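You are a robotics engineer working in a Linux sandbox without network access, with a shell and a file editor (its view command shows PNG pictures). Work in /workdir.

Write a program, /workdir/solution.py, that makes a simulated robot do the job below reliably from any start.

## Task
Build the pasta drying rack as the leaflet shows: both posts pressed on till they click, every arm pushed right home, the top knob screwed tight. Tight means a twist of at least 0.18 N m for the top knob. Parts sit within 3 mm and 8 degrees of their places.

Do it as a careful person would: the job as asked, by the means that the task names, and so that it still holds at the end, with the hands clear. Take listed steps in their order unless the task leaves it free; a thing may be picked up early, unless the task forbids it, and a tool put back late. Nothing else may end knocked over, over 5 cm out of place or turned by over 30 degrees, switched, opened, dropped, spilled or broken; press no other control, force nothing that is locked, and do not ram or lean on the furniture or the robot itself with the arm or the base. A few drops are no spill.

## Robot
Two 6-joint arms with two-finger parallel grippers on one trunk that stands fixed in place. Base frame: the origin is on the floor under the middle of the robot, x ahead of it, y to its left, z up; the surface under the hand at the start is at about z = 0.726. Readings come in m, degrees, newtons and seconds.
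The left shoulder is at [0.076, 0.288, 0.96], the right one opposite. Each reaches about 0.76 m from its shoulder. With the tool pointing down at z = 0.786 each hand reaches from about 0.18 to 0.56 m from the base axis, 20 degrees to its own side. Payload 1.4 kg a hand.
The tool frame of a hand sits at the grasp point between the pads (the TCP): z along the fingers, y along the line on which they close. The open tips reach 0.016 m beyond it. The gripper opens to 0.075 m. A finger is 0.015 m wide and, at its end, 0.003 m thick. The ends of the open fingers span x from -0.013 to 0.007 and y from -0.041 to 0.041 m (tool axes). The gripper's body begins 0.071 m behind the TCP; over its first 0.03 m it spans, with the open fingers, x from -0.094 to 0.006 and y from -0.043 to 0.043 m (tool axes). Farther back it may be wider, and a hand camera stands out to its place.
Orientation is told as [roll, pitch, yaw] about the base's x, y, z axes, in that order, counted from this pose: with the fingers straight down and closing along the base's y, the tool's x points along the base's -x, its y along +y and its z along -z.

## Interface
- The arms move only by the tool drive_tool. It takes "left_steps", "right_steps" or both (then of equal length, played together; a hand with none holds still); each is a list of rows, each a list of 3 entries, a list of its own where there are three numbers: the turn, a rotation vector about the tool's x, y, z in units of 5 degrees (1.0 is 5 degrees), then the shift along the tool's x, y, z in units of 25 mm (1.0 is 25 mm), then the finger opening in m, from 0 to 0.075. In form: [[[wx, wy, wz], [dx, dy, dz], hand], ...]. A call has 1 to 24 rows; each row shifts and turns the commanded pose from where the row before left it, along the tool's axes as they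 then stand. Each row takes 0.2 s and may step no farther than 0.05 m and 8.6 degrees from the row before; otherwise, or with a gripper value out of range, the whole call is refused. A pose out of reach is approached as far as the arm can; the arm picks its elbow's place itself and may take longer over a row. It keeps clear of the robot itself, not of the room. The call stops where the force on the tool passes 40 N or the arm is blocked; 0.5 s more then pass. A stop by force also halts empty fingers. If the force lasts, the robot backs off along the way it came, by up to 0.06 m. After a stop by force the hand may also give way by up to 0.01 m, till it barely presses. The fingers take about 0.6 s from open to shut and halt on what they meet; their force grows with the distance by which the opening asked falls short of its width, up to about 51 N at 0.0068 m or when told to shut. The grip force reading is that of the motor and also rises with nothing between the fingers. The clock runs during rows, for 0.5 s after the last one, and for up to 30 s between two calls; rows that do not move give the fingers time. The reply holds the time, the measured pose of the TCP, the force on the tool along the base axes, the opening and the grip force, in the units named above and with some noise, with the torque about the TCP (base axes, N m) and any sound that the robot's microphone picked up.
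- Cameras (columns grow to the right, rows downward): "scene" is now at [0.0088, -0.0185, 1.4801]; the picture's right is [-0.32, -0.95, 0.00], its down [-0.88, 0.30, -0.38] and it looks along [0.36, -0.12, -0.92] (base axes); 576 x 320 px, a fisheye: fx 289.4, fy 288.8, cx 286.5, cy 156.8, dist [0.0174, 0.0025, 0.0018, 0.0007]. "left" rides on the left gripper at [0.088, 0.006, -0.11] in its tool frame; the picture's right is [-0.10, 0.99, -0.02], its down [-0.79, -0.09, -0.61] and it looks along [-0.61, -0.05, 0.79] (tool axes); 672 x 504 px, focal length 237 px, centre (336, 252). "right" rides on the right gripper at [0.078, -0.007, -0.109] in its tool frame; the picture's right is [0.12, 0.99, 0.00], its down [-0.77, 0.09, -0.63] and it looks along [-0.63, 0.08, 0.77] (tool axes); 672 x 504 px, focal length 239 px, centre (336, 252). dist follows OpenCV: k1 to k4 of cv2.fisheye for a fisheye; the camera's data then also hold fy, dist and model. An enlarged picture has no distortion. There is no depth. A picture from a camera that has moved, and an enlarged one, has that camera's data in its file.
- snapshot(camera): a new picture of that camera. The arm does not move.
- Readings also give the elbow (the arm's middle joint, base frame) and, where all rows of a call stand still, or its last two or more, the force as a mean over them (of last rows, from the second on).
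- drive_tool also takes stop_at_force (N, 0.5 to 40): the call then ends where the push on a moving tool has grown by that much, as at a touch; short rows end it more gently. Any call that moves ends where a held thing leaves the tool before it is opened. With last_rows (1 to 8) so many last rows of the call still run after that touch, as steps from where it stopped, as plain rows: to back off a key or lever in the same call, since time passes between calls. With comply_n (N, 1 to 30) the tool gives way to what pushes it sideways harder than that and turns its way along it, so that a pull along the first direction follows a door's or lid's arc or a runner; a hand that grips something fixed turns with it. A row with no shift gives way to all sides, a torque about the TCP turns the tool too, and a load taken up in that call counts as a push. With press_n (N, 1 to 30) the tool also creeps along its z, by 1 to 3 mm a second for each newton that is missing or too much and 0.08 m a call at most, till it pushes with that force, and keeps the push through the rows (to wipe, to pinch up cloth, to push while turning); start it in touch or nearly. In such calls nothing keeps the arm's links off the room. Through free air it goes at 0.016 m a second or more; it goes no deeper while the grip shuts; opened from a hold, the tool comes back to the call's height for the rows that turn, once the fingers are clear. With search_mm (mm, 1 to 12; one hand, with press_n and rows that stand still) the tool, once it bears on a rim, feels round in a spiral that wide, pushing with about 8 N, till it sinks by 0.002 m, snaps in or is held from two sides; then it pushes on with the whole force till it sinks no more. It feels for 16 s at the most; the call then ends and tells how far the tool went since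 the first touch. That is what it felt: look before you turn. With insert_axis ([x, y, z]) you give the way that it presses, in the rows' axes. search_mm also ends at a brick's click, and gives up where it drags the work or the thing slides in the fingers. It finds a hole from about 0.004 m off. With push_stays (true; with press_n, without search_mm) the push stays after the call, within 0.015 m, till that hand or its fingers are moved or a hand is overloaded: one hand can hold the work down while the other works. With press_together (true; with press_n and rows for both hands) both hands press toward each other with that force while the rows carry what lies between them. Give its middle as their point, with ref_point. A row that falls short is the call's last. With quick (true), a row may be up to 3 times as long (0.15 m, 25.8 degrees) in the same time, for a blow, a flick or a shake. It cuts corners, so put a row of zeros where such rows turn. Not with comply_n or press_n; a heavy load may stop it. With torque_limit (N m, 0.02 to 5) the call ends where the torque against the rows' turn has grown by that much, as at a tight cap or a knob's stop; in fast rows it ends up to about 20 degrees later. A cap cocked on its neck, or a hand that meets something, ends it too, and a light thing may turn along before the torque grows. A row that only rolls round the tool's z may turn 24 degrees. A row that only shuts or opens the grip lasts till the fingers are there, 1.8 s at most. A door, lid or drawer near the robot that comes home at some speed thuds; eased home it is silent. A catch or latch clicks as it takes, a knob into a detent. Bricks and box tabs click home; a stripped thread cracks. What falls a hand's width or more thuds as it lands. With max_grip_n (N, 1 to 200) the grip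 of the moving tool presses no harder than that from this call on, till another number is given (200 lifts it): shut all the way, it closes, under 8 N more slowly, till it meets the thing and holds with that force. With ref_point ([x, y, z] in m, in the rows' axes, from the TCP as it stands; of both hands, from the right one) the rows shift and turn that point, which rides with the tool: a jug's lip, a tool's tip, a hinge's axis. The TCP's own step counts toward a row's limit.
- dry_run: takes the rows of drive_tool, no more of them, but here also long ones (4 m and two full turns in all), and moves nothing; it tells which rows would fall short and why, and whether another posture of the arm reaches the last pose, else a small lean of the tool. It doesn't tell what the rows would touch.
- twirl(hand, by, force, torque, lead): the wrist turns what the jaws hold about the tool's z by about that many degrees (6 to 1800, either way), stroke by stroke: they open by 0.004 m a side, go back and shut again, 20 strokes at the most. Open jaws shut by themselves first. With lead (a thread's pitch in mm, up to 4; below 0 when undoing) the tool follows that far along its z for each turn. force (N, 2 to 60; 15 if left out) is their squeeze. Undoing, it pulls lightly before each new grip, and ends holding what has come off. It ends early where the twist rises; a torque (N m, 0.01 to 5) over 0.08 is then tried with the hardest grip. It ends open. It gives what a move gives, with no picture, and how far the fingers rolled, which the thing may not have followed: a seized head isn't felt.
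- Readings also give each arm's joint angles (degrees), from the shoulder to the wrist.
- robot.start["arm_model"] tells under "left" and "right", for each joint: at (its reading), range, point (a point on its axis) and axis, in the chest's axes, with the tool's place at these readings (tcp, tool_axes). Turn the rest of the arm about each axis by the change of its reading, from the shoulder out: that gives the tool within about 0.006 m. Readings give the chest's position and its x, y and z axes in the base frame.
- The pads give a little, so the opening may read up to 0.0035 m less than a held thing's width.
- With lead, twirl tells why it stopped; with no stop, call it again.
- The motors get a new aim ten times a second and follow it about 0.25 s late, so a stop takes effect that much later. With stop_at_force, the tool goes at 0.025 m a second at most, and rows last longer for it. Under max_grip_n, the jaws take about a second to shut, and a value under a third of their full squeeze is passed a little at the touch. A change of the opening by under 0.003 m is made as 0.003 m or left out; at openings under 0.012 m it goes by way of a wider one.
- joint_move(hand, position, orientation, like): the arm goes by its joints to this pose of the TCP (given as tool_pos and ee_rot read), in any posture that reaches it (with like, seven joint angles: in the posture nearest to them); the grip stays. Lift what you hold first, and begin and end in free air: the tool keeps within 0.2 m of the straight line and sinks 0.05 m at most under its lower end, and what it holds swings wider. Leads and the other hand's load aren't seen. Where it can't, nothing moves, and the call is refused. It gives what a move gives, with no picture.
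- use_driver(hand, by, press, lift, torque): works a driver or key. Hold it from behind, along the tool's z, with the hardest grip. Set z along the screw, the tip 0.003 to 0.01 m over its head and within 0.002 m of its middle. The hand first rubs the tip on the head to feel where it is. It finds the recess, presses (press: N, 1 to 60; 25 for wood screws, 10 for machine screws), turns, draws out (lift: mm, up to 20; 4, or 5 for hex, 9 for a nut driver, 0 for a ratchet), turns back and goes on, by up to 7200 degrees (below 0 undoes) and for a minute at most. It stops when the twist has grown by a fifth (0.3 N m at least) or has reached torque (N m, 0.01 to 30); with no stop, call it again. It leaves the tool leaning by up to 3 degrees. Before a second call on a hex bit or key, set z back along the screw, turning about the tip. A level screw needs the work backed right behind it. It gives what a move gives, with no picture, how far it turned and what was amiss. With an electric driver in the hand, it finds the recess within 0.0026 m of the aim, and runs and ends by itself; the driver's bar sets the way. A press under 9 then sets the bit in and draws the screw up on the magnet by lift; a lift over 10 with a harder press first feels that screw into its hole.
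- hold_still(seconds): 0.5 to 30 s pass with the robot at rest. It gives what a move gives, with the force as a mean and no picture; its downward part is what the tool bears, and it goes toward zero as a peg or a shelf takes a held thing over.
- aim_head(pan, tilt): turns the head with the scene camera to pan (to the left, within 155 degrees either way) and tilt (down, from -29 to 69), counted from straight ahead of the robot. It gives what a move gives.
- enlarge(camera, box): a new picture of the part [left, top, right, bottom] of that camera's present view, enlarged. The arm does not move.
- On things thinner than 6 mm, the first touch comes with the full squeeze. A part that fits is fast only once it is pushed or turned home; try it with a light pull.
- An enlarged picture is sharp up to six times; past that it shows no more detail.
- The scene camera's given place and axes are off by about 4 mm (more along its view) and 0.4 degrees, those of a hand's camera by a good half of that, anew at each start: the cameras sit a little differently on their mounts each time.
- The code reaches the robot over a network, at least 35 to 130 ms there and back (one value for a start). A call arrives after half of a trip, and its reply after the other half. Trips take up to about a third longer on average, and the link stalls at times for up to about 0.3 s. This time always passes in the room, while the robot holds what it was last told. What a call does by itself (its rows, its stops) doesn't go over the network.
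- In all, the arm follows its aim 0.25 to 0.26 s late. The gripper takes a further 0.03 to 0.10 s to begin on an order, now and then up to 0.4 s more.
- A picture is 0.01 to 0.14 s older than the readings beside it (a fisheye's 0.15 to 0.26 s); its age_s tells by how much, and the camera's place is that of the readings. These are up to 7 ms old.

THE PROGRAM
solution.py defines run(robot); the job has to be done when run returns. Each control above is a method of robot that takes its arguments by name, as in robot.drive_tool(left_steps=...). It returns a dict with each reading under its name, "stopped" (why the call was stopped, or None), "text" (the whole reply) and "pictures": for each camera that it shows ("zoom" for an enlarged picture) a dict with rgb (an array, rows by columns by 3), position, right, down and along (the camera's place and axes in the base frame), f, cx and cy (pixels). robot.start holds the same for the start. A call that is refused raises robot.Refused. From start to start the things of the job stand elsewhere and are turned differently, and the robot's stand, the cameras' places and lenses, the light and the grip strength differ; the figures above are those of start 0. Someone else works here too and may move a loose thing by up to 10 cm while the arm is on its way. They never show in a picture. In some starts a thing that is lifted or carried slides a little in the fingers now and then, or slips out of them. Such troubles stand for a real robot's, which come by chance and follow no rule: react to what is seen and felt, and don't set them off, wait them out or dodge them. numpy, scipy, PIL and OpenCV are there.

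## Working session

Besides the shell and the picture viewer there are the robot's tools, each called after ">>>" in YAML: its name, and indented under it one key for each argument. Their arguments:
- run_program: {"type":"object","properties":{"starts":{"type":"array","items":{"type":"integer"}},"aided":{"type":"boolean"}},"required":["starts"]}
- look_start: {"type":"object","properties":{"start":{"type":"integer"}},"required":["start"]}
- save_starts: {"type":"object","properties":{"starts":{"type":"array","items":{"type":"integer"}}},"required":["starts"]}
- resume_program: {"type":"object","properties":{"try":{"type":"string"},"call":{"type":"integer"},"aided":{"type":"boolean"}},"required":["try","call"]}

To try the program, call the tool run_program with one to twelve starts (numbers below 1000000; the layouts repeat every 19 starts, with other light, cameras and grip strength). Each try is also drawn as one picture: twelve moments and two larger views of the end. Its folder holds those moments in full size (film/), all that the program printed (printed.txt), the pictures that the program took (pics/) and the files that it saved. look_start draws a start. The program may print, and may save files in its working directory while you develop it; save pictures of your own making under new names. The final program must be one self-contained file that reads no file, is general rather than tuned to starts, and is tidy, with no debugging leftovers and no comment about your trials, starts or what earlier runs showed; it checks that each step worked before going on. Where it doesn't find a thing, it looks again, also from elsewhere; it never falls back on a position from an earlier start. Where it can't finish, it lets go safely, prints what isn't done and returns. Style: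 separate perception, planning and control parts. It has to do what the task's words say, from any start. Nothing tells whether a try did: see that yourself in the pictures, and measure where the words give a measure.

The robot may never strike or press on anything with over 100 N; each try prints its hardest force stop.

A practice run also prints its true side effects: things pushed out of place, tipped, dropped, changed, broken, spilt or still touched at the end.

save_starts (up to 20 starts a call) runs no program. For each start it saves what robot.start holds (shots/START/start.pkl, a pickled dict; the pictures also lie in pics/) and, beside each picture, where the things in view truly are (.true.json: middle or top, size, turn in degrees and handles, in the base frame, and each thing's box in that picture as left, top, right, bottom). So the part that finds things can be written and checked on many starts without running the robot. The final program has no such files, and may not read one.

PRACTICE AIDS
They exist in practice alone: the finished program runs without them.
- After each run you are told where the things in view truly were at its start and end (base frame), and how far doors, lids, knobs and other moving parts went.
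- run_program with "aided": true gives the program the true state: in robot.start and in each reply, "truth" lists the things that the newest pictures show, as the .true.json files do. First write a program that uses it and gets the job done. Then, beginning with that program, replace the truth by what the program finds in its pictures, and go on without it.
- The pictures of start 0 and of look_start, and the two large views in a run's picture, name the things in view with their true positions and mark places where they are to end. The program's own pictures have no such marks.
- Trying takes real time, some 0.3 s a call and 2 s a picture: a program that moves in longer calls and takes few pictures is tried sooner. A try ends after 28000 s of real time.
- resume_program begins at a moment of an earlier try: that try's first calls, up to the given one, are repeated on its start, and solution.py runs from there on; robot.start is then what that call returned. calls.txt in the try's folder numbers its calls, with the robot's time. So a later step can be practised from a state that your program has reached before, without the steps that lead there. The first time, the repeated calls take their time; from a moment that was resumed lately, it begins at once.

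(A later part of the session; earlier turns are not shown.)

```bash
cd /workdir && cat src/a_geometry.py src/b_shapes.py src/c_parts.py src/c_world.py
```

```text
import contextlib
import itertools
import re

import cv2
import numpy as np
from scipy.linalg import block_diag
from scipy.optimize import least_squares
from scipy.spatial import ConvexHull
from scipy.spatial.transform import Rotation

# ======================================================================================
# Geometry: poses are 4 x 4 matrices, lengths are metres, angles are radians
# ======================================================================================

MM = 0.001
DEG = np.pi / 180
X, Y, Z = np.eye(3)
HANDS = ("left", "right")


def unit(v):
    v = np.asarray(v, float)
    return v / (np.linalg.norm(v, axis=-1, keepdims=True) + 1e-12)


def norm(v):
    return np.linalg.norm(v, axis=-1)


def wrap(angle, period=2 * np.pi):
    return (angle + period / 2) % period - period / 2


def heading(v):
    return np.arctan2(v[..., 1], v[..., 0])


def rot_exp(v):
    return cv2.Rodrigues(np.asarray(v, float))[0]


def rot_log(rotation):
    return Rotation.from_matrix(rotation[..., :3, :3]).as_rotvec()


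def pose(rotation=np.eye(3), position=(0, 0, 0)):
    T = np.eye(4)
    T[:3, :3], T[:3, 3] = rotation[:3, :3], position
    return T


def shift(*v):
    return pose(position=np.ravel(v))


def turn(axis, angle):
    """Rotation about coordinate axis 0, 1 or 2; an array of angles gives an array of poses."""
    angle = np.asarray(angle, float)
    T = np.tile(np.eye(4), angle.shape + (1, 1))
    i, j = (axis + 1) % 3, (axis + 2) % 3
    T[..., i, i] = T[..., j, j] = np.cos(angle)
    T[..., j, i] = np.sin(angle)
    T[..., i, j] = -T[..., j, i]
    return T


def inv(T):
    return np.linalg.inv(T)


def place(T, points):
    return np.asarray(points, float) @ T[:3, :3].T + T[:3, 3]


def nudge(step):
    """The pose of a small step: three shifts, then a rotation vector."""
    return pose(rot_exp(step[3:6]), step[:3])


def gap(T):
    """The inverse of nudge."""
    return np.r_[T[:3, 3], rot_log(T)]


def difference(A, B):
    """The shift and the turn that take pose B to pose A, in the axes that both are given in."""
    return np.r_[A[:3, 3] - B[:3, 3], rot_log(A @ inv(B))]


def frame(z_axis, x_hint, position=(0, 0, 0)):
    z = unit(z_axis)
    y = unit(np.cross(z, x_hint))
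    return pose(np.c_[np.cross(y, z), y, z], position)


def blend(A, B, t):
    rotation = A[:3, :3] @ rot_exp(t * rot_log(inv(A) @ B))
    return pose(rotation, (1 - t) * A[:3, 3] + t * B[:3, 3])


def respun(A, B):
    """The turn about its own z axis that brings pose A nearest to pose B."""
    M = inv(A) @ B
    return turn(2, np.arctan2(M[1, 0] - M[0, 1], M[0, 0] + M[1, 1]))


def angle_between(a, b):
    return np.arccos(np.clip(unit(a) @ unit(b), -1, 1))


def units(mm, degrees):
    return np.r_[np.broadcast_to(mm, 3) * MM, np.broadcast_to(degrees, 3) * DEG]


def spread(mm, degrees, about=np.eye(4)):
    """The covariance of a pose that is unsure by so much along and round the axes of a frame fixed in it."""
    R = about[:3, :3]
    root = np.block([[R, np.cross(about[:3, 3], R.T).T], [0 * R, R]]) * units(mm, degrees)
    return root @ root.T


class Node:
    """A frame in a tree of poses."""

    def __init__(self, local, parent=None, shape=None):
        self.local, self.parent, self.shape = local, parent, shape

    @property
    def world(self):
        return self.local if self.parent is None else self.parent.world @ self.local

    @world.setter
    def world(self, T):
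        self.local = T if self.parent is None else inv(self.parent.world) @ T

    def attach(self, parent):
        T = self.world
        self.parent = parent
        self.world = T

    def chain(self):
        return [self] + (self.parent.chain() if self.parent else [])


class Kinematics:
    """Closed-form kinematics of one arm. All methods also take stacks of poses or joints."""

    LIMITS = np.array([[-148, 173], [-88, 118], [2, 175], [-88, 88], [2, 178], [-118, 118]]) * DEG
    SHOULDER, UPPER, FORE, WRIST = 0.02, 0.264, (0.245, 0.06), 0.074
    TOOL = turn(1, np.pi / 2) @ shift(0.044, 0, 0.1663)
    MASSES = ((1, (0, 0, 0.13), 1.3), (2, (0.12, 0, 0.05), 0.9), (3, (0.05, 0, 0.02), 0.45), (6, (-0.035, 0, -0.1), 0.9))

    def __init__(self, hand, chest):
        self.sign = 1 if hand == "right" else -1
        self.base = np.add(chest, (0.06, -0.3 * self.sign, 0))

    def links(self, q):
        """The frames of the six joints and of the tool."""
        q, s = np.moveaxis(np.asarray(q, float), -1, 0), self.sign
        steps = [shift(self.base) @ turn(2, s * q[0]),
                 shift(self.SHOULDER, 0, 0) @ turn(1, q[1]),
                 shift(0, 0, self.UPPER) @ turn(1, q[2] - np.pi / 2),
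                 shift(self.FORE[0], 0, self.FORE[1]) @ turn(1, q[3]),
                 shift(self.WRIST, 0, 0) @ turn(2, -s * (q[4] - np.pi / 2)),
                 turn(0, s * q[5]), self.TOOL]
        return list(itertools.accumulate(steps, np.matmul))

    def forward(self, q):
        return self.links(q)[-1]

    def inverse(self, T):
        """Joint angles for a tool pose, nan where it is beyond the arm's length."""
        W = T @ inv(self.TOOL)
        w = W[..., :3, 3] - self.base
        swing = heading(w)
        M = turn(2, -swing) @ W
        pitch = np.arctan2(-M[..., 2, 0], M[..., 0, 0])
        yaw = np.arcsin(np.clip(M[..., 1, 0], -1, 1))
        roll = np.arctan2(-M[..., 1, 2], M[..., 1, 1])
        out = norm(w[..., :2]) - self.SHOULDER - self.WRIST * np.cos(pitch)
        up = w[..., 2] + self.WRIST * np.sin(pitch)
        a, b, c = self.UPPER, np.hypot(*self.FORE), np.hypot(out, up)
        with np.errstate(invalid="ignore"):
            lift = np.arctan2(out, up) - np.arccos((a * a + c * c - b * b) / (2 * a * c))
            bend = np.arccos((c * c - a * a - b * b) / (2 * a * b)) + np.arctan2(self.FORE[1], self.FORE[0])
        s = self.sign
        return np.stack([s * swing, lift, bend, pitch - lift - bend + np.pi / 2, np.pi / 2 - s * yaw, s * roll], -1)

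    def jacobian(self, q, point=None):
        """How the tool, or a point that rides with it, shifts and turns with each joint."""
        frames, s = self.links(q), self.sign
        axes = np.array([k * F[:3, i] for F, i, k in zip(frames, (2, 1, 1, 1, 2, 0), (s, 1, 1, 1, -s, s))])
        levers = (frames[-1][:3, 3] if point is None else point) - np.array([F[:3, 3] for F in frames[:6]])
        return np.r_[np.cross(axes, levers).T, axes.T]

    def weight(self, q):
        """The torque that the arm's own weight puts on each joint."""
        frames = self.links(q)
        return sum(-9.81 * mass * self.jacobian(q, place(frames[link], at))[2] * (np.arange(6) <= link)
                   for link, at, mass in self.MASSES)

    def margin(self, q):
        """How far the joints are from their ends and from a stretched elbow; below 0 is out of reach."""
        room = np.minimum(q - self.LIMITS[:, 0], self.LIMITS[:, 1] - q) - np.array([0, 0, 22, 0, 8, 0]) * DEG
        return np.nan_to_num(room.min(-1), nan=-1.0)


def read_pose(reply, hand):
    rotation = Rotation.from_euler("xyz", reply[hand + "_ee_rot"], degrees=True).as_matrix()
    return pose(rotation @ np.diag([-1.0, 1.0, -1.0]), reply[hand + "_tool_pos"])


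# ======================================================================================
# Models: the shapes of the kit's parts and of the hands
# ======================================================================================


class Shape:
    """A rigid body as convex pieces (which hide things) and the edges that a camera can see on it.

    An edge sample is a row of: point, tangent, the normals of its two faces, weight as a crease.
    """

    def __init__(self, pale=False, slack=-0.3 * MM):
        self.pale, self.slack = pale, slack
        self.pieces, self.cones = [], []
        self.centre, self.radius = np.zeros(3), 0.0
        self.edges = np.zeros((0, 13))
        self.corners, self.balls = np.zeros((0, 3)), np.zeros((0, 4))

    def add_piece(self, corners):
        planes = ConvexHull(corners).equations
        self.pieces.append(planes[np.unique(planes.round(5) + 0.0, axis=0, return_index=True)[1]])
        self.corners = np.r_[self.corners, corners]
        self.centre = (self.corners.min(0) + self.corners.max(0)) / 2
        self.radius = norm(self.corners - self.centre).max()

    def add_edges(self, points, tangents, first, second, weight):
        columns = np.broadcast_arrays(points, unit(tangents), unit(first), unit(second))
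        self.edges = np.r_[self.edges, np.c_[np.hstack(columns), np.full(len(points), weight)]]

    def add_line(self, a, b, first, second, weight, spacing=1.5 * MM):
        count = max(2, int(norm(b - a) / spacing))
        self.add_edges(a + np.outer((np.arange(count) + 0.5) / count, b - a), b - a, first, second, weight)

    @staticmethod
    def ring(radius, phase=None):
        """Points and outward normals of a circle, or of a hexagon with a flat that faces the angle phase."""
        count = 6 * int(np.clip(radius / (1.5 * MM), 4, 30))
        angle = (np.arange(count) + 0.5) * 2 * np.pi / count - np.pi / 6
        flat = angle if phase is None else angle - wrap(angle, np.pi / 3)
        outward = lambda a: turn(2, a + (phase or 0))[:, :3, 0]
        return outward(angle) * (radius / np.cos(angle - flat))[:, None], outward(flat)

    def add_mark(self, T, radius, phase=None, weight=1.0):
        """The rim of a hole or an inlay in the face whose normal is the z axis of T."""
        points, outward = self.ring(radius, phase)
        self.add_edges(place(T, points), np.cross(Z, outward) @ T[:3, :3].T, T[:3, 2], T[:3, 2], weight)

    def add_turned(self, profile, phase=None, ends=(True, True)):
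        """A round or six-sided solid about z. The profile lists (z, radius, weight as a crease)."""
        slopes = [(0, -1)] + [(b[0] - a[0], a[1] - b[1]) for a, b in zip(profile, profile[1:])] + [(0, 1)]
        for i, (z, radius, weight) in enumerate(profile):
            if (i > 0 or ends[0]) and (i < len(profile) - 1 or ends[1]):
                points, outward = self.ring(radius, phase)
                below, above = (outward * s[0] + Z * s[1] for s in slopes[i:i + 2])
                self.add_edges(points + z * Z, np.cross(Z, outward), below, above, weight)
        sides = 16 if phase is None else 6
        spokes = turn(2, (np.arange(sides) + 0.5) * 2 * np.pi / sides + (phase or 0))[:, :3, 0]
        if phase is not None:
            spokes = spokes / np.cos(np.pi / 6)
        for (z0, r0, _), (z1, r1, _) in zip(profile, profile[1:]):
            low, high = spokes * r0 + z0 * Z, spokes * r1 + z1 * Z
            if z1 - z0 > 1.3 * MM:
                self.add_piece(np.r_[low, high])
                if phase is None:
                    self.cones.append((z0, r0, z1, r1))
                else:
                    for k in range(6):
                        self.add_line(low[k], high[k], spokes[k] + spokes[k - 1], spokes[k] + spokes[(k + 1) % 6], 1.0)

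    def outline(self, eye):
        """Edge samples that face the eye: points, tangents, outward normals (0 on a crease) and weights."""
        points, tangents, first, second = (self.edges[:, i:i + 3] for i in (0, 3, 6, 9))
        sight = unit(eye - points)
        a, b = (first * sight).sum(1), (second * sight).sum(1)
        contour = (a > 0) != (b > 0)
        weight = np.where(contour, 1.0, self.edges[:, 12] * (np.minimum(a, b) > 0.12))
        rows = [np.c_[points, tangents, (first + second) * contour[:, None], weight][weight > 0]]
        for z0, r0, z1, r1 in self.cones:
            cosine = (r0 + (r1 - r0) * (eye[2] - z0) / (z1 - z0)) / (norm(eye[:2]) + 1e-9)
            if abs(cosine) < 1:
                count = int(np.clip((z1 - z0) / (1.5 * MM), 1, 50))
                t = (np.arange(count)[:, None] + 0.5) / count
                for out in turn(2, heading(eye) + np.arccos(cosine) * np.array([-1, 1]))[:, :3, 0]:
                    along = out * (r1 - r0) + Z * (z1 - z0)
                    rows.append(np.c_[out * r0 + Z * z0 + t * along, np.tile(np.r_[unit(along), out, 1], (count, 1))])
        rows = np.vstack(rows)
        return rows[:, 0:3], rows[:, 3:6], rows[:, 6:9], rows[:, 9]

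    def hides(self, eye, points, margin):
        """Which points lie behind or within this body when it is grown by the margin."""
        hidden = np.zeros(len(points), bool)
        if norm(np.cross(unit(points - eye), self.centre - eye)).min() > self.radius + margin:
            return hidden
        for planes in self.pieces:
            at_eye = planes[:, :3] @ eye + planes[:, 3] - margin
            if at_eye.max() < 0:
                continue
            slope = (points - eye) @ planes[:, :3].T + 1e-12
            t = -at_eye / slope
            enter = np.where(slope < 0, t, 0).max(1)
            hidden |= enter < np.where(slope > 0, t, 1).min(1).clip(max=1)
        return hidden


def box(x, y, z):
    return np.array(list(itertools.product(x, y, z)), float) * MM


def prism(axis, centre, radius, span):
    """The corners of an eight-sided stand-in for a cylinder along a coordinate axis; lengths in mm."""
    spokes = turn(axis, (np.arange(8) + 0.5) * np.pi / 4)[:, :3, (axis + 1) % 3] * radius * 1.08
    return np.vstack([spokes + centre + np.eye(3)[axis] * end for end in span]) * MM


def beads(start, end, radius):
    """A row of overlapping balls, each as x, y, z and radius."""
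    count = 1 + int(np.ceil(norm(np.subtract(end, start)) / (1.2 * radius)))
    return np.c_[np.linspace(start, end, count), np.full(count, radius)]


def wreath(reach, z, radius, count):
    return np.c_[turn(2, (np.arange(count) + 0.5) * 2 * np.pi / count)[:, :3, 0] * reach + z * Z, np.full(count, radius)]


def place_balls(T, balls):
    return np.c_[place(T, balls[:, :3]), balls[:, 3]]


class Kit:
    """The rack's parts. Each stands on its origin with z up; sizes are in mm of a kit of scale 1."""

    COUNT = {"foot": 1, "long post": 1, "hub": 2, "arm": 12, "short post": 1, "knob": 1}
    HEIGHT = {"foot": 31.9, "long post": 180, "hub": 24.3, "arm": 140.6, "short post": 72.8, "knob": 27.7}
    HEX, HUB_FLAT, HOLE_HEIGHT, HOLE_SLOPE, HOLE_DEPTH = 7.5, 26.25, 14.2, 4 * DEG, 15.2
    # For a part on another: how high it sits, how it is turned, and how far it goes from the first touch.
    SEATS = {("long post", "foot"): (17.2, 0, 14.7), ("hub", "long post"): (142.5, 0, 37.5),
             ("short post", "long post"): (167.3, 0, 12.7), ("hub", "short post"): (37.3, 30, 23.6),
             ("knob", "short post"): (61.6, 0, 11.2)}
    MASS = {"foot": 0.19, "long post": 0.05, "hub": 0.035, "arm": 0.009, "short post": 0.015, "knob": 0.01}
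    BOARD, BOARD_THICK = (149.3, 385.7), 9

    def __init__(self, scale):
        self.resize(scale)

    def resize(self, scale):
        self.mm = scale * MM
        self.shapes = {kind: Shape(pale=kind not in ("foot", "hub")) for kind in self.COUNT}
        foot, post, hub, arm, stub, knob = self.shapes.values()
        six, flat = self.HEX, self.HUB_FLAT
< truncated lines 363-376 >
...elf.mm, phase)
        hub.add_mark(turn(0, np.pi), six * self.mm, 0)
        for k, (radius, sunk, weight) in itertools.product(range(6), ((6.75, 0, 0.7), (5.7, 1.1, 1.5))):
            hub.add_mark(self.mouth(k) @ turn(1, self.HOLE_SLOPE) @ shift(-sunk * self.mm * Z), radius * self.mm, None, weight)
        hub.balls = np.r_[wreath(18, 12, 12.5, 6), beads(12 * Z, 12 * Z, 12.5)]

        self._turned(arm, [(0, 4.7, 0.3), (0.8, 5.5, 0.3), (139.8, 5.5, 0.3), (140.6, 4.7, 0.3)])
        arm.balls = beads(4 * Z, 136.6 * Z, 5.8)

        self._turned(stub, [(0, 12.2, 0.3), (0.8, 13, 0.3), (36.5, 13, 0.3), (37.3, 12.2, 0.3)])
        self._turned(stub, [(37.3, six, 0), (59.8, six, 0.5), (60.9, six - 1.1, 0.5)], np.pi / 6, (False, True))
        self._turned(stub, [(60.9, 3.4, 0), (72, 3.4, 0), (72.8, 2.7, 0)], None, (False, True))
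        stub.add_mark(turn(0, np.pi), six * self.mm, 0)
        stub.balls = np.r_[beads(11 * Z, 26 * Z, 13), beads(44 * Z, 53 * Z, 8.5), beads(64 * Z, 68 * Z, 4)]

        self._turned(knob, [(0, 11.7, 0), (0.5, 12.15, 0), (5, 12.15, 0), (11, 14.9, 0), (20.9, 14.9, 0), (25.2, 11.05, 0), (27.7, 7.3, 0)])
        knob.balls = beads(15 * Z, 15 * Z, 15)

        board = self.shapes["board"] = Shape()
        (a, b), gaps = self.BOARD, (-1, 1)
        board.add_piece(box((-a, a), (-b, b), (-self.BOARD_THICK, 0)) * scale)
        for i in gaps:
            board.add_line(*(np.array([i * a, j * (b - 15), 0]) * self.mm for j in gaps), Z, Z, 1.0, 8 * MM)
            board.add_line(*(np.array([j * (a - 15), i * b, 0]) * self.mm for j in gaps), Z, Z, 1.0, 4 * MM)
        rails = [(x, i * y, 6.5, 8.7) for x in (24, -70.5) for i in gaps for y in np.linspace(144, 354, 36)]
        board.balls = np.vstack(rails + [(x, i * 49, 6, 7) for x in (76, 106) for i in gaps])
        for shape in self.shapes.values():
            shape.balls = shape.balls * self.mm

    def _turned(self, shape, profile, phase=None, ends=(True, True)):
        shape.add_turned([(z * self.mm, r * self.mm, weight) for z, r, weight in profile], phase, ends)

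    def seats(self, kind, under):
        """The poses that a part may have when it is home on the part under it."""
        if kind == "arm":
            return [self.mouth(k) @ shift(-self.HOLE_DEPTH * self.mm * Z) for k in range(6)]
        height, phase, _ = self.SEATS[kind, under]
        return [shift(height * self.mm * Z) @ turn(2, (phase + 60 * k) * DEG) for k in range(6)]

    def entry(self, kind, under):
        """How far a part goes along its axis from its first touch until it is home."""
        return self.mm * (self.HOLE_DEPTH if kind == "arm" else self.SEATS[kind, under][2])

    def mouth(self, k):
        """The mouth of a hub's k-th hole, with z pointing out along the hole."""
        at = np.array([self.HUB_FLAT, 0, self.HOLE_HEIGHT]) * self.mm
        return turn(2, k * np.pi / 3) @ shift(at) @ turn(1, np.pi / 2 - self.HOLE_SLOPE)


class Part(Node):
    """A part of the kit. Its parent is None while it lies loose, else the hand or the part that carries it."""

    def __init__(self, kind, kit, T):
        self.kind, self.kit, self.local, self.parent = kind, kit, T, None
        self.seat, self.home, self.clicked, self.gauged = None, False, False, False

    @property
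    def shape(self):
        return self.kit.shapes[self.kind]

    @property
    def middle(self):
        return place(self.world, self.shape.centre)

    @property
    def corners(self):
        return place(self.world, self.shape.corners)

    @property
    def balls(self):
        return place_balls(self.world, self.shape.balls)

    @property
    def offset(self):
        """How far it is from its seat on the part under it."""
        return gap(inv(self.seat) @ self.local)

    def twins(self):
        """The poses that it can't be told from: an arm may go in with either end."""
        if self.kind != "arm" or self.parent is not None:
            return [self.world]
        ends = place(self.world, np.outer((0, Kit.HEIGHT["arm"] * self.kit.mm), Z))
        return [frame(b - a, -Z, a) for a, b in (ends, ends[::-1])]

    @contextlib.contextmanager
    def imagined(self, T):
        """Lets it have another pose for a while."""
        before, self.world = self.local, T
        yield
        self.local = before

    def level_spread(self, across, up, tilt, yaw):
        """The covariance of its pose, told along and round the room's axes."""
        return spread((across, across, up), (tilt, tilt, yaw), inv(self.world) @ shift(self.middle))


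class Leaflet(Node):
    """The card that stands behind the board, as a slab that leans back from its lower edge."""

    WIDTH, HEIGHT, LEAN = 0.4, 0.3, 20 * DEG

    def __init__(self, T):
        super().__init__(T, None, Shape())
        up = self.HEIGHT * np.array([np.sin(self.LEAN), 0, np.cos(self.LEAN)])
        feet = [np.array([0.02, y, 0]) for y in np.linspace(-self.WIDTH / 2, self.WIDTH / 2, 17)]
        self.shape.balls = np.vstack([beads(foot, foot + up, 0.022) for foot in feet])

    def covers(self, point):
        x, y = place(inv(self.world), point)[:2]
        return x > 0.01 and abs(y) < self.WIDTH / 2 + 0.3 * x


def camera_pose(data):
    rotation = Rotation.from_matrix(np.c_[data["right"], data["down"], data["along"]])
    return pose(rotation.as_matrix(), data["position"])


def solid(pieces, rods, slack):
    """A piece of the robot: convex pieces, and rods (two ends and a radius, in mm) that stand in for them."""
    shape = Shape(slack=slack * MM)
    for corners in pieces:
        shape.add_piece(corners)
    shape.balls = np.vstack([beads(*rod) for rod in rods]) * MM
    return shape


def finger_shape(side):
    sections = [box(x, np.multiply(side, y), [z]) for z, x, y in
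                ((16, (-6, 7), (1.4, 3)), (-15, (-37, 9), (1.8, 8)), (-38, (-60, 10), (3.3, 17)), (-71, (-94, 13), (5.5, 28)))]
    sections[-1] = np.r_[sections[-1], box((-93, 12), (side * 4.6, side * 28), [-57])]
    rods = [((0, side * 3, 10), (3, side * 6, -20), 6), ((-10, side * 3, 0), (-30, side * 5, -30), 6),
            ((0, side * 10, -35), (-35, side * 10, -45), 11), ((0, side * 14, -62), (-80, side * 14, -64), 14)]
    return solid([np.r_[a, b] for a, b in zip(sections, sections[1:])], rods, 1.5)


class Hand:
    """What is known of one arm: its joints and their errors, its camera, its shape and what it holds."""

    OPEN = 0.075

    def __init__(self, name, start):
        self.name, self.side = name, 1 if name == "left" else -1
        self.kinematics = Kinematics(name, start["chest position"])
        self.zero, self.flex = np.zeros(6), np.zeros(6)
        self.stiction = np.tile([1.6, 1.2, 1.0, 1.15, 1.1, 1.2], (2, 1))
        self.opening, self.aim = self.OPEN, None
        self.held = self.origin = self.mate = None
        cheeks = [box((-94, 13), y, (-92, -60)) for y in ((-45, -18), (18, 45))]
        palm = solid([*cheeks, box((-94, 11), (-18, 18), (-92, -71)), box((-90, -60), (-20, 20), (-115, -90)),
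                      prism(2, (-44, 0, 0), 30, (-200, -90)), box((-20, 80), (-6, 6), (-133, -121))],
                     [((-5, y, -78), (-76, y, -78), 19) for y in (-27, 0, 27)] + [((-44, 0, -100), (-44, 0, -170), 34)], 4)
        self.wrist = Node(np.eye(4))
        self.tool = Node(np.eye(4), self.wrist, palm)
        self.mount = inv(read_pose(start, name)) @ camera_pose(start["pictures"][name])
        housing = solid([box((-15, 15), (-15, 15), (-36, -2))], [((0, 0, -18), (0, 0, -18), 22)], 1)
        self.camera = Node(self.mount, self.tool, housing)
        self.fingers = [Node(np.eye(4), self.tool, finger_shape(side)) for side in (1, -1)]
        self.limbs = [Node(np.eye(4), None, shape) for shape in (
            solid([prism(2, (0, 0, 0), 45, (0, 305))], [((0, 0, 40), (0, 0, 264), 48)], 8),
            solid([box((-40, 275), (-38, 38), (25, 92))], [((0, 0, 40), (245, 0, 60), 42)], 8),
            solid([prism(2, (74, 0, 0), 33, (-45, 80)), box((0, 74), (-38, 38), (-30, 60))], [((74, 0, -15), (74, 0, 50), 36)], 8))]
        self.update(start)

    def update(self, reply):
        self.reading = read_pose(reply, self.name)
        rounded, grain = np.delete(reply[self.name + "_joint angles"], 2) * DEG, units(0.1, 0.1)
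        slopes = np.r_[self.kinematics.jacobian(rounded) / grain[:, None], np.eye(6) / grain[3]]
        misses = np.r_[difference(self.reading, self.kinematics.forward(rounded)) / grain, np.zeros(6)]
        self.joints = rounded + np.linalg.lstsq(slopes, misses, rcond=None)[0]
        self.width = reply[self.name + "_width"]
        self.force = np.array(reply.get(self.name + "_mean force", reply[self.name + "_force"]))
        self.torque = np.array(reply[self.name + "_ft_torque"])
        frames = self.links(self.joints)
        self.wrist.local = frames[-1]
        for limb, T in zip(self.limbs, frames[1:]):
            limb.local = T
        for finger, side in zip(self.fingers, (1, -1)):
            finger.local = shift(side * self.width / 2 * Y)

    def links(self, joints):
        return self.kinematics.links(joints + self.zero - self.flex)

    def pose_at(self, joints):
        """Where the tool truly is at these joint readings."""
        return self.links(joints)[-1] @ self.tool.local

    def solve(self, T):
        """The joint readings at which the tool truly has this pose."""
        return self.kinematics.inverse(T @ inv(self.tool.local)) - self.zero + self.flex

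    def ease(self, T):
        return self.kinematics.margin(self.solve(T))

    def rezero(self):
        """Puts the error that was seen in the tool's pose down to the joints, so that it holds in other postures."""
        self.zero = self.kinematics.inverse(self.tool.world) - self.joints
        self.wrist.local, self.tool.local = self.tool.world, np.eye(4)

    def carry(self, part):
        part.attach(self.tool)
        self.held, self.origin = part, part.world

    @property
    def point(self):
        """The frame that matters in a move, in the tool's frame: that of the held part, if any."""
        return self.held.local if self.held else np.eye(4)

    @property
    def bodies(self):
        return [self.tool, self.camera, *self.fingers, *self.limbs]


class World:
    """Everything that is known about the robot and the work."""

    def __init__(self, start):
        self.hands = [Hand(name, start) for name in HANDS]
        self.head = Node(camera_pose(start["pictures"]["scene"]))
        self.scene = Node(np.eye(4), self.head)
        self.plate = Node(shift(start["chest position"]), None, solid(
            [box((-100, 157), (-410, 410), (-90, -70))], [((145, -400, -80), (145, 400, -80), 14)], 15))
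        self.kit = Kit(1.0)
        self.board = Part("board", self.kit, shift(0.73 * Z))
        self.leaflet = None
        self.parts, self.mirages = [], []

    def forget(self, part):
        self.parts = [other for other in self.parts if other is not part]

    def doubt(self, part):
        """Forgets a loose part, and from now on trusts less what looks like it in that place."""
        self.forget(part)
        self.mirages.append(part)

    @property
    def top(self):
        return self.board.local[2, 3]

    @property
    def table(self):
        return self.top - Kit.BOARD_THICK * self.kit.mm

    def ground(self, points):
        """The height of the board or of the table under these points."""
        inside = np.abs(place(inv(self.board.world), points)[..., :2]) < np.array(Kit.BOARD) * self.kit.mm
        return self.table + (self.top - self.table) * inside.all(-1)

    def elbow_room(self, points):
        """How far these points lie inside the space that is taken to be free of walls: before the robot, or about the board."""
        beside_board = np.abs(place(inv(self.board.world), points)[..., 1]) - Kit.BOARD[1] * MM
        return np.maximum(0.5 - np.abs(points[..., 1]), 0.21 - beside_board)

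    def notched(self, point, way):
        """Whether a drying arm with this middle and heading would lie in the notches of the rails."""
        x, y = place(inv(self.board.world), point)[:2] / self.kit.mm
        return 137 < abs(y) < 357 and abs(x + 24) < 47 and abs(wrap(way - heading(self.board.world[:3, 0]), np.pi)) < 8 * DEG

    def bed(self, a, b, radius):
        """The heights of the two ends of a rod that lies from a to b on whatever is there."""
        points, steps, rises = np.linspace(a, b, 29), np.linspace(-1, 1, 29), np.linspace(-35, 35, 141) * MM
        balls = np.vstack([part.balls for part in self.parts + [self.board] if part.parent is None])
        overlap = np.square(balls[:, 3] + radius) - np.square(norm(points[:, None, :2] - balls[:, :2]))
        floor = np.maximum(self.ground(points) + radius, np.where(overlap > 0, balls[:, 2] + np.sqrt(overlap.clip(0)), 0).max(1))
        middles = (floor - np.outer(rises, steps)).max(1)
        return middles.min() + rises[middles.argmin()] * steps[[0, -1]]

    def plausible(self, point):
        """Whether a loose part may be seen at this point of the table."""
        near = np.abs(place(inv(self.board.world), point)[:2]) < np.array(Kit.BOARD) * self.kit.mm + 0.25
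        back = inv(self.plate.world)
        hidden = self.plate.shape.hides(place(back, self.scene.world[:3, 3]), place(back, [point]), 0)[0]
        return near.all() and not hidden and not (self.leaflet and self.leaflet.covers(point))

    def bodies(self):
        return self.parts + [self.plate] + [body for hand in self.hands for body in hand.bodies]

    def loose(self, kind):
        return self.on(None, kind)

    def on(self, under, kind):
        return [part for part in self.parts if part.kind == kind and part.parent is under]

    def arm_in(self, hub, hole):
        """The arm in a hub's hole, or None."""
        way = self.kit.mouth(hole)[:3, 2]
        return next((arm for arm in self.on(hub, "arm") if arm.seat[:3, 2] @ way > 0.9), None)

    def free_seats(self):
        """For each seat of the rack that is ready for its part: the kind of that part, the part under it and the seat."""
        ready = [part for part in self.rack if part.home or part is self.foot]
        holes = [("arm", hub, seat) for hub in ready if hub.kind == "hub"
                 for hole, seat in enumerate(self.kit.seats("arm", "hub")) if not self.arm_in(hub, hole)]
        return holes + [(kind, part, self.kit.seats(kind, under)[0]) for kind, under in Kit.SEATS
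                        for part in ready if part.kind == under and not self.on(part, kind)]

    @property
    def foot(self):
        return next((part for part in self.parts if part.kind == "foot"), None)

    @property
    def rack(self):
        return self.carried(self.foot)

    def carried(self, node):
        """The parts that move with this node."""
        return [part for part in self.parts if node in part.chain()]

    def other(self, hand):
        return self.hands[hand is self.hands[0]]
```

```bash
cd /workdir && sed -n 18,45p src/c_parts.py; cat src/d_vision.py
```

```text
    return np.c_[turn(2, (np.arange(count) + 0.5) * 2 * np.pi / count)[:, :3, 0] * reach + z * Z, np.full(count, radius)]


def place_balls(T, balls):
    return np.c_[place(T, balls[:, :3]), balls[:, 3]]


class Kit:
    """The rack's parts. Each stands on its origin with z up; sizes are in mm of a kit of scale 1."""

    COUNT = {"foot": 1, "long post": 1, "hub": 2, "arm": 12, "short post": 1, "knob": 1}
    HEIGHT = {"foot": 31.9, "long post": 180, "hub": 24.3, "arm": 140.6, "short post": 72.8, "knob": 27.7}
    HEX, HUB_FLAT, HOLE_HEIGHT, HOLE_SLOPE, HOLE_DEPTH = 7.5, 26.25, 14.2, 4 * DEG, 15.2
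    # For a part on another: how high it sits, how it is turned, and how far it goes from the first touch.
    SEATS = {("long post", "foot"): (17.2, 0, 14.7), ("hub", "long post"): (142.5, 0, 37.5),
             ("short post", "long post"): (167.3, 0, 12.7), ("hub", "short post"): (37.3, 30, 23.6),
             ("knob", "short post"): (61.6, 0, 11.2)}
    MASS = {"foot": 0.19, "long post": 0.05, "hub": 0.035, "arm": 0.009, "short post": 0.015, "knob": 0.01}
    BOARD, BOARD_THICK = (149.3, 385.7), 9

    def __init__(self, scale):
        self.resize(scale)

    def resize(self, scale):
        self.mm = scale * MM
        self.shapes = {kind: Shape(pale=kind not in ("foot", "hub")) for kind in self.COUNT}
        foot, post, hub, arm, stub, knob = self.shapes.values()
        six, flat = self.HEX, self.HUB_FLAT
# ======================================================================================
# Perception: fitting the edges of modelled bodies to pictures
# ======================================================================================


class Picture:
    """An undistorted picture with its camera."""

    def __init__(self, data, camera):
        self.rgb, self.camera = data["rgb"], camera
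        self.f, self.centre = data["f"], np.array([data["cx"], data["cy"]]) - 0.5
        self.size = np.array(self.rgb.shape[1::-1])
        self.blockers, self._levels = [], {}

    def project(self, points):
        local = place(inv(self.camera.world), points)
        return self.f * local[..., :2] / np.maximum(local[..., 2:], 1e-4) + self.centre

    def rays(self, pixels):
        plane = (np.asarray(pixels, float) - self.centre) / self.f
        return unit(np.concatenate([plane, np.ones_like(plane[..., :1])], -1) @ self.camera.world[:3, :3].T)

    def at_height(self, pixels, z):
        eye, rays = self.camera.world[:3, 3], self.rays(pixels)
        return eye + rays * (z - eye[2]) / rays[..., 2:]

    def shows(self, pixels, border=3):
        return ((pixels > border) & (pixels < self.size - border)).all(-1)

    def sample(self, blur, pixels):
        if blur not in self._levels:
            self._levels[blur] = cv2.GaussianBlur(self.rgb.astype(np.float32), (0, 0), blur)
        maps = np.asarray(pixels, np.float32).reshape(len(pixels), -1, 2)
        values = cv2.remap(self._levels[blur], maps, None, cv2.INTER_LINEAR, borderMode=cv2.BORDER_REPLICATE)
        return values.reshape(np.shape(pixels)[:-1] + (3,))


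def tone(rgb):
    """Brightness and two colour differences, logarithmic so that shade doesn't matter."""
    return np.log(rgb + 25) @ np.float32([[1 / 3, 1, -0.5], [1 / 3, 0, 1], [1 / 3, -1, -0.5]])


class Trace:
    """The edge samples of one body that one picture should show."""

    def __init__(self, picture, body, blockers, most=260):
        self.picture, self.body = picture, body
        eye, T = picture.camera.world[:3, 3], body.world
        points, tangents, outward, weight = body.shape.outline(place(inv(T), eye))
        world = place(T, points)
        keep = np.flatnonzero(picture.shows(picture.project(world)))
        for other in [*blockers, *picture.blockers]:
            if len(keep):
                back, ends = inv(other.world), world[keep] + (other is body) * 2 * MM * unit(eye - world[keep])
                keep = keep[~other.shape.hides(place(back, eye), place(back, ends), other.shape.slack)]
        self.seen = len(keep)
        if len(keep) > most:
            keep = keep[np.linspace(0, len(keep) - 1, most).astype(int)]
        self.points, self.weight = points[keep], weight[keep]
        self.pixels = self.project()
        along = unit(picture.project(place(T, self.points + 1e-4 * tangents[keep])) - self.pixels)
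        outside = picture.project(place(T, self.points + 1e-4 * outward[keep])) - self.pixels
        self.normal = along[:, ::-1] * (1, -1)
        self.normal[(self.normal * outside).sum(1) < 0] *= -1
        self.rim = np.abs(tangents[keep, 2]) < 0.5
        self.per_mm = picture.f * MM / np.median(norm(world[keep] - eye)) if len(keep) else 1.0

    def __len__(self):
        return len(self.points)

    def project(self):
        return self.picture.project(place(self.body.world, self.points))

    def strength(self, before, after, inside):
        """How much a step of colour looks like this body's edge, from 0 to 1.

        Pale wood is warm in colour, less so where it glints, and it isn't black as seen by the hand that holds it.
        """
        step = np.square(after - before).sum(-1)
        value = 0.6 * step / (step + 0.035 ** 2) + 0.4 * step / (step + 0.2 ** 2)
        if self.body.shape.pale:
            light, warm = inside[..., 0], inside[..., 1]
            wood = (warm - 0.02 + 0.35 * np.maximum(light - 5, 0)) / 0.15
            if self.body.parent and self.body.parent is self.picture.camera.parent:
                wood = np.minimum(wood, (light - 3.75) / 0.4)
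            value = value * np.clip(wood, 0.15, 1)
        return value

    def shift_scores(self, shifts, stride):
        """The summed edge strength under the samples for each shift of them all in the picture."""
        blur = 1.0 if stride < 2 else 2.0 if stride < 4 else 3.5
        some = slice(None, None, 1 + len(self) // 130)
        at, normal = self.pixels[some, None] + shifts, self.normal[some, None] * 1.5 * blur
        before, after = (tone(self.picture.sample(blur, at + k * normal)) for k in (-1, 1))
        return self.weight[some] @ self.strength(before, after, before) * some.step

    def search(self, reach, offset=(0, 0)):
        """Finds the strongest few edges along each sample's normal, within reach pixels."""
        blur = 1.0 if reach < 9 else 1.5
        steps = np.arange(-int(reach) - 4, int(reach) + 5)
        self.anchor = self.pixels + offset
        line = self.anchor[:, None] + self.normal[:, None] * steps[:, None]
        side = self.normal[:, None, ::-1] * (1, -1) * min(2.0, 0.5 * self.per_mm)
        rgb = sum(self.picture.sample(blur, line + k * side) for k in (-1, 0, 1)) / 3
        colour = tone(rgb)
        inside = rgb[:, (-5 < steps) & (steps < -1)].mean((1, 2))
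        self.lit = np.clip(np.minimum((245 - inside) / 20, (inside - 15) / 25 if self.body.shape.pale else 1), 0.15, 1)
        slope, wide = norm(colour[:, 4:-2] - colour[:, 2:-4]), norm(colour[:, 8:] - colour[:, :-8]) / 4
        value = self.strength(colour[:, 2:-6], colour[:, 6:-2], colour[:, 1:-7])
        value *= (slope[:, 1:-1] >= slope[:, :-2]) & (slope[:, 1:-1] > slope[:, 2:]) & self.picture.shows(line[:, 4:-4])
        value *= np.clip(2 * (slope[:, 1:-1] / (wide + 1e-6) - 1), 0.1, 1)
        step = rgb[:, 6:-2] - rgb[:, 2:-6]
        bulge = rgb[:, 3:-5] + rgb[:, 4:-4] + rgb[:, 5:-3] - 1.5 * (rgb[:, 6:-2] + rgb[:, 2:-6])
        exact = steps[4:-4] - np.clip(1.5 * (bulge * step).sum(-1) / (np.square(step).sum(-1) + 1e-6), -1.2, 1.2)
        best = np.argsort(-value, 1)[:, :4]
        self.values = np.take_along_axis(value, best, 1)
        self.offsets = np.where(self.values > 0, np.take_along_axis(exact, best, 1), 0)

    def match(self, tolerance, at=None):
        """For each sample: how far off the likeliest edge lies, in pixels, and how far it is to be trusted."""
        now = ((self.project() - self.anchor) * self.normal).sum(1, keepdims=True)
        trust = self.values / (1 + ((self.offsets - (now if at is None else at)) / tolerance) ** 2) ** 2
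        pick = trust.argmax(1)[:, None]
        return np.take_along_axis(self.offsets - now, pick, 1)[:, 0], np.take_along_axis(trust, pick, 1)[:, 0]

    def jacobian(self, free):
        """How the samples move along their normals when the free nodes are nudged."""
        camera, points = self.picture.camera.world, place(self.body.world, self.points)
        local = place(inv(camera), points)
        slope = np.c_[self.normal, -(self.normal * local[:, :2]).sum(1) / local[:, 2]]
        slope = (slope * self.picture.f / local[:, 2:]) @ camera[:3, :3].T
        J = np.zeros((len(self), 6 * len(free)))
        for i, node in enumerate(free):
            sign = (node in self.body.chain()) - (node in self.picture.camera.chain())
            if sign:
                T = node.world
                J[:, 6 * i:6 * i + 6] = sign * np.c_[slope @ T[:3, :3], np.cross(points - T[:3, 3], slope) @ T[:3, :3]]
        return J


class Fit:
    """Moves the free nodes until the bodies' edges lie on the edges in the pictures.

    free gives each such node the covariance of its present pose.
    """

    def __init__(self, pictures, bodies, free, blockers=()):
        self.pictures, self.bodies = pictures, bodies
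        self.blockers = list(dict.fromkeys([*bodies, *blockers]))
        nodes = [n for end in [*bodies, *(p.camera for p in pictures)] for n in end.chain()]
        self.free = [n for n in free if n in nodes]
        self.priors = [n.local for n in self.free]
        self.covariance = block_diag(*(free[n] + 1e-12 * np.eye(6) for n in self.free))
        self.stiffness = self.information = inv(self.covariance)
        self.traces = []

    def _trace(self):
        traces = (Trace(p, b, self.blockers) for p in self.pictures for b in self.bodies)
        self.traces = [t for t in traces if len(t) > 3]

    def _mover(self, trace):
        """The nearest free node that can move this body in its picture by much."""
        body, camera = trace.body.chain(), trace.picture.camera.chain()
        loose = [n for n, variances in zip(self.free, np.diag(self.covariance).reshape(-1, 6)) if variances[:3].sum() > (0.4 * MM) ** 2]
        return next((n for n in body + camera if n in loose and (n in body) != (n in camera)), None)

    def _capture(self):
        """Slides each group of bodies over each picture, as far as the priors allow, to where it fits best."""
        groups = {}
        for trace in self.traces:
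            groups.setdefault((trace.picture, self._mover(trace)), []).append(trace)
        for traces in groups.values():
            J = np.vstack([t.jacobian(self.free) for t in traces])
            sigma = np.sqrt(np.percentile((J @ self.covariance * J).sum(1), 80)) + 0.5
            stride = float(np.clip(0.9 * traces[0].per_mm, max(1.5, sigma / 8), max(6, sigma / 8)))
            axis = np.arange(-np.ceil(2.5 * sigma / stride), np.ceil(2.5 * sigma / stride) + 1) * stride
            shifts = np.stack(np.meshgrid(axis, axis), -1).reshape(-1, 2)
            shifts = shifts[norm(shifts) <= axis[-1]]
            score = sum(t.shift_scores(shifts, stride) for t in traces) / sum(t.weight.sum() for t in traces)
            best = shifts[np.argmax(score - 0.012 * np.square(norm(shifts) / sigma))]
            for trace in traces:
                trace.search(np.clip(4 * trace.per_mm, 5, 24), best)

    def strain(self):
        return np.concatenate([gap(inv(prior) @ n.local) for prior, n in zip(self.priors, self.free)])

    def _step(self, tolerance_mm, at=None):
        self.information = self.stiffness.copy()
        pull = -self.stiffness @ self.strain()
        for trace in self.traces:
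            tolerance = np.hypot(tolerance_mm * trace.per_mm, 1.2)
            miss, trust = trace.match(tolerance, at)
            J = trace.jacobian(self.free)
            weighted = J.T * (trust * trace.weight / tolerance ** 2)
            self.information += weighted @ J
            pull += weighted @ miss
        for node, step in zip(self.free, np.linalg.solve(self.information, pull).reshape(-1, 6)):
            node.local = node.local @ nudge(step)

    def run(self, capture=True, tolerances=(1.5, 0.7, 0.3)):
        if capture:
            self._trace()
            self._capture()
            for at in (0, None, None):
                self._step(2.5, at)
        for tolerance in tolerances:
            self._trace()
            for trace in self.traces:
                trace.search(np.clip(2.5 * tolerance * trace.per_mm, 3, 20))
            for _ in range(4):
                self._step(tolerance)
        return self

    def undo(self):
        for node, prior in zip(self.free, self.priors):
            node.local = prior

    def support(self, bodies=None, picture=None, tolerance=0.5, rims=False):
        """The share of the expected edges (or only of those round the axis) that was found, and how many were expected."""
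        found = total = 0.0
        for trace in self.traces:
            if (bodies is None or trace.body in bodies) and picture in (None, trace.picture):
                trust = trace.match(tolerance * np.hypot(trace.per_mm, 4.0))[1]
                weight = trace.weight * trace.lit * (trace.rim | (not rims))
                found += np.minimum(trust / 0.5, 1) @ weight
                total += weight.sum()
        return found / max(total, 1), total

    def certainty(self, body, tolerance=0.5):
        """The body's support, but less where only its sides were found and not its ends."""
        ends, count = self.support([body], None, tolerance, True)
        return min(self.support([body], None, tolerance)[0], ends + 0.2 + (count < 6))

    def gauges(self, body):
        """Whether enough of a body's ends was found to tell where it is along its axis."""
        ends, count = self.support([body], rims=True)
        return ends > 0.5 and count >= 6

    def denies(self, body, least):
        """Whether enough of a body should show to tell that it isn't there."""
        return self.certainty(body) < least and self.support([body])[1] > 12

    def doubt(self, a, b, point):
        """The largest standard deviation of a point of body a as seen from body b."""
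        J = np.zeros((3, 6 * len(self.free)))
        for i, node in enumerate(self.free):
            T, sign = node.world, (node in a.chain()) - (b is not None and node in b.chain())
            J[:, 6 * i:6 * i + 6] = sign * np.c_[T[:3, :3], np.cross(T[:3, :3].T, point - T[:3, 3]).T]
        return np.sqrt(np.linalg.eigvalsh(J @ np.linalg.solve(self.information, J.T))[-1])
```

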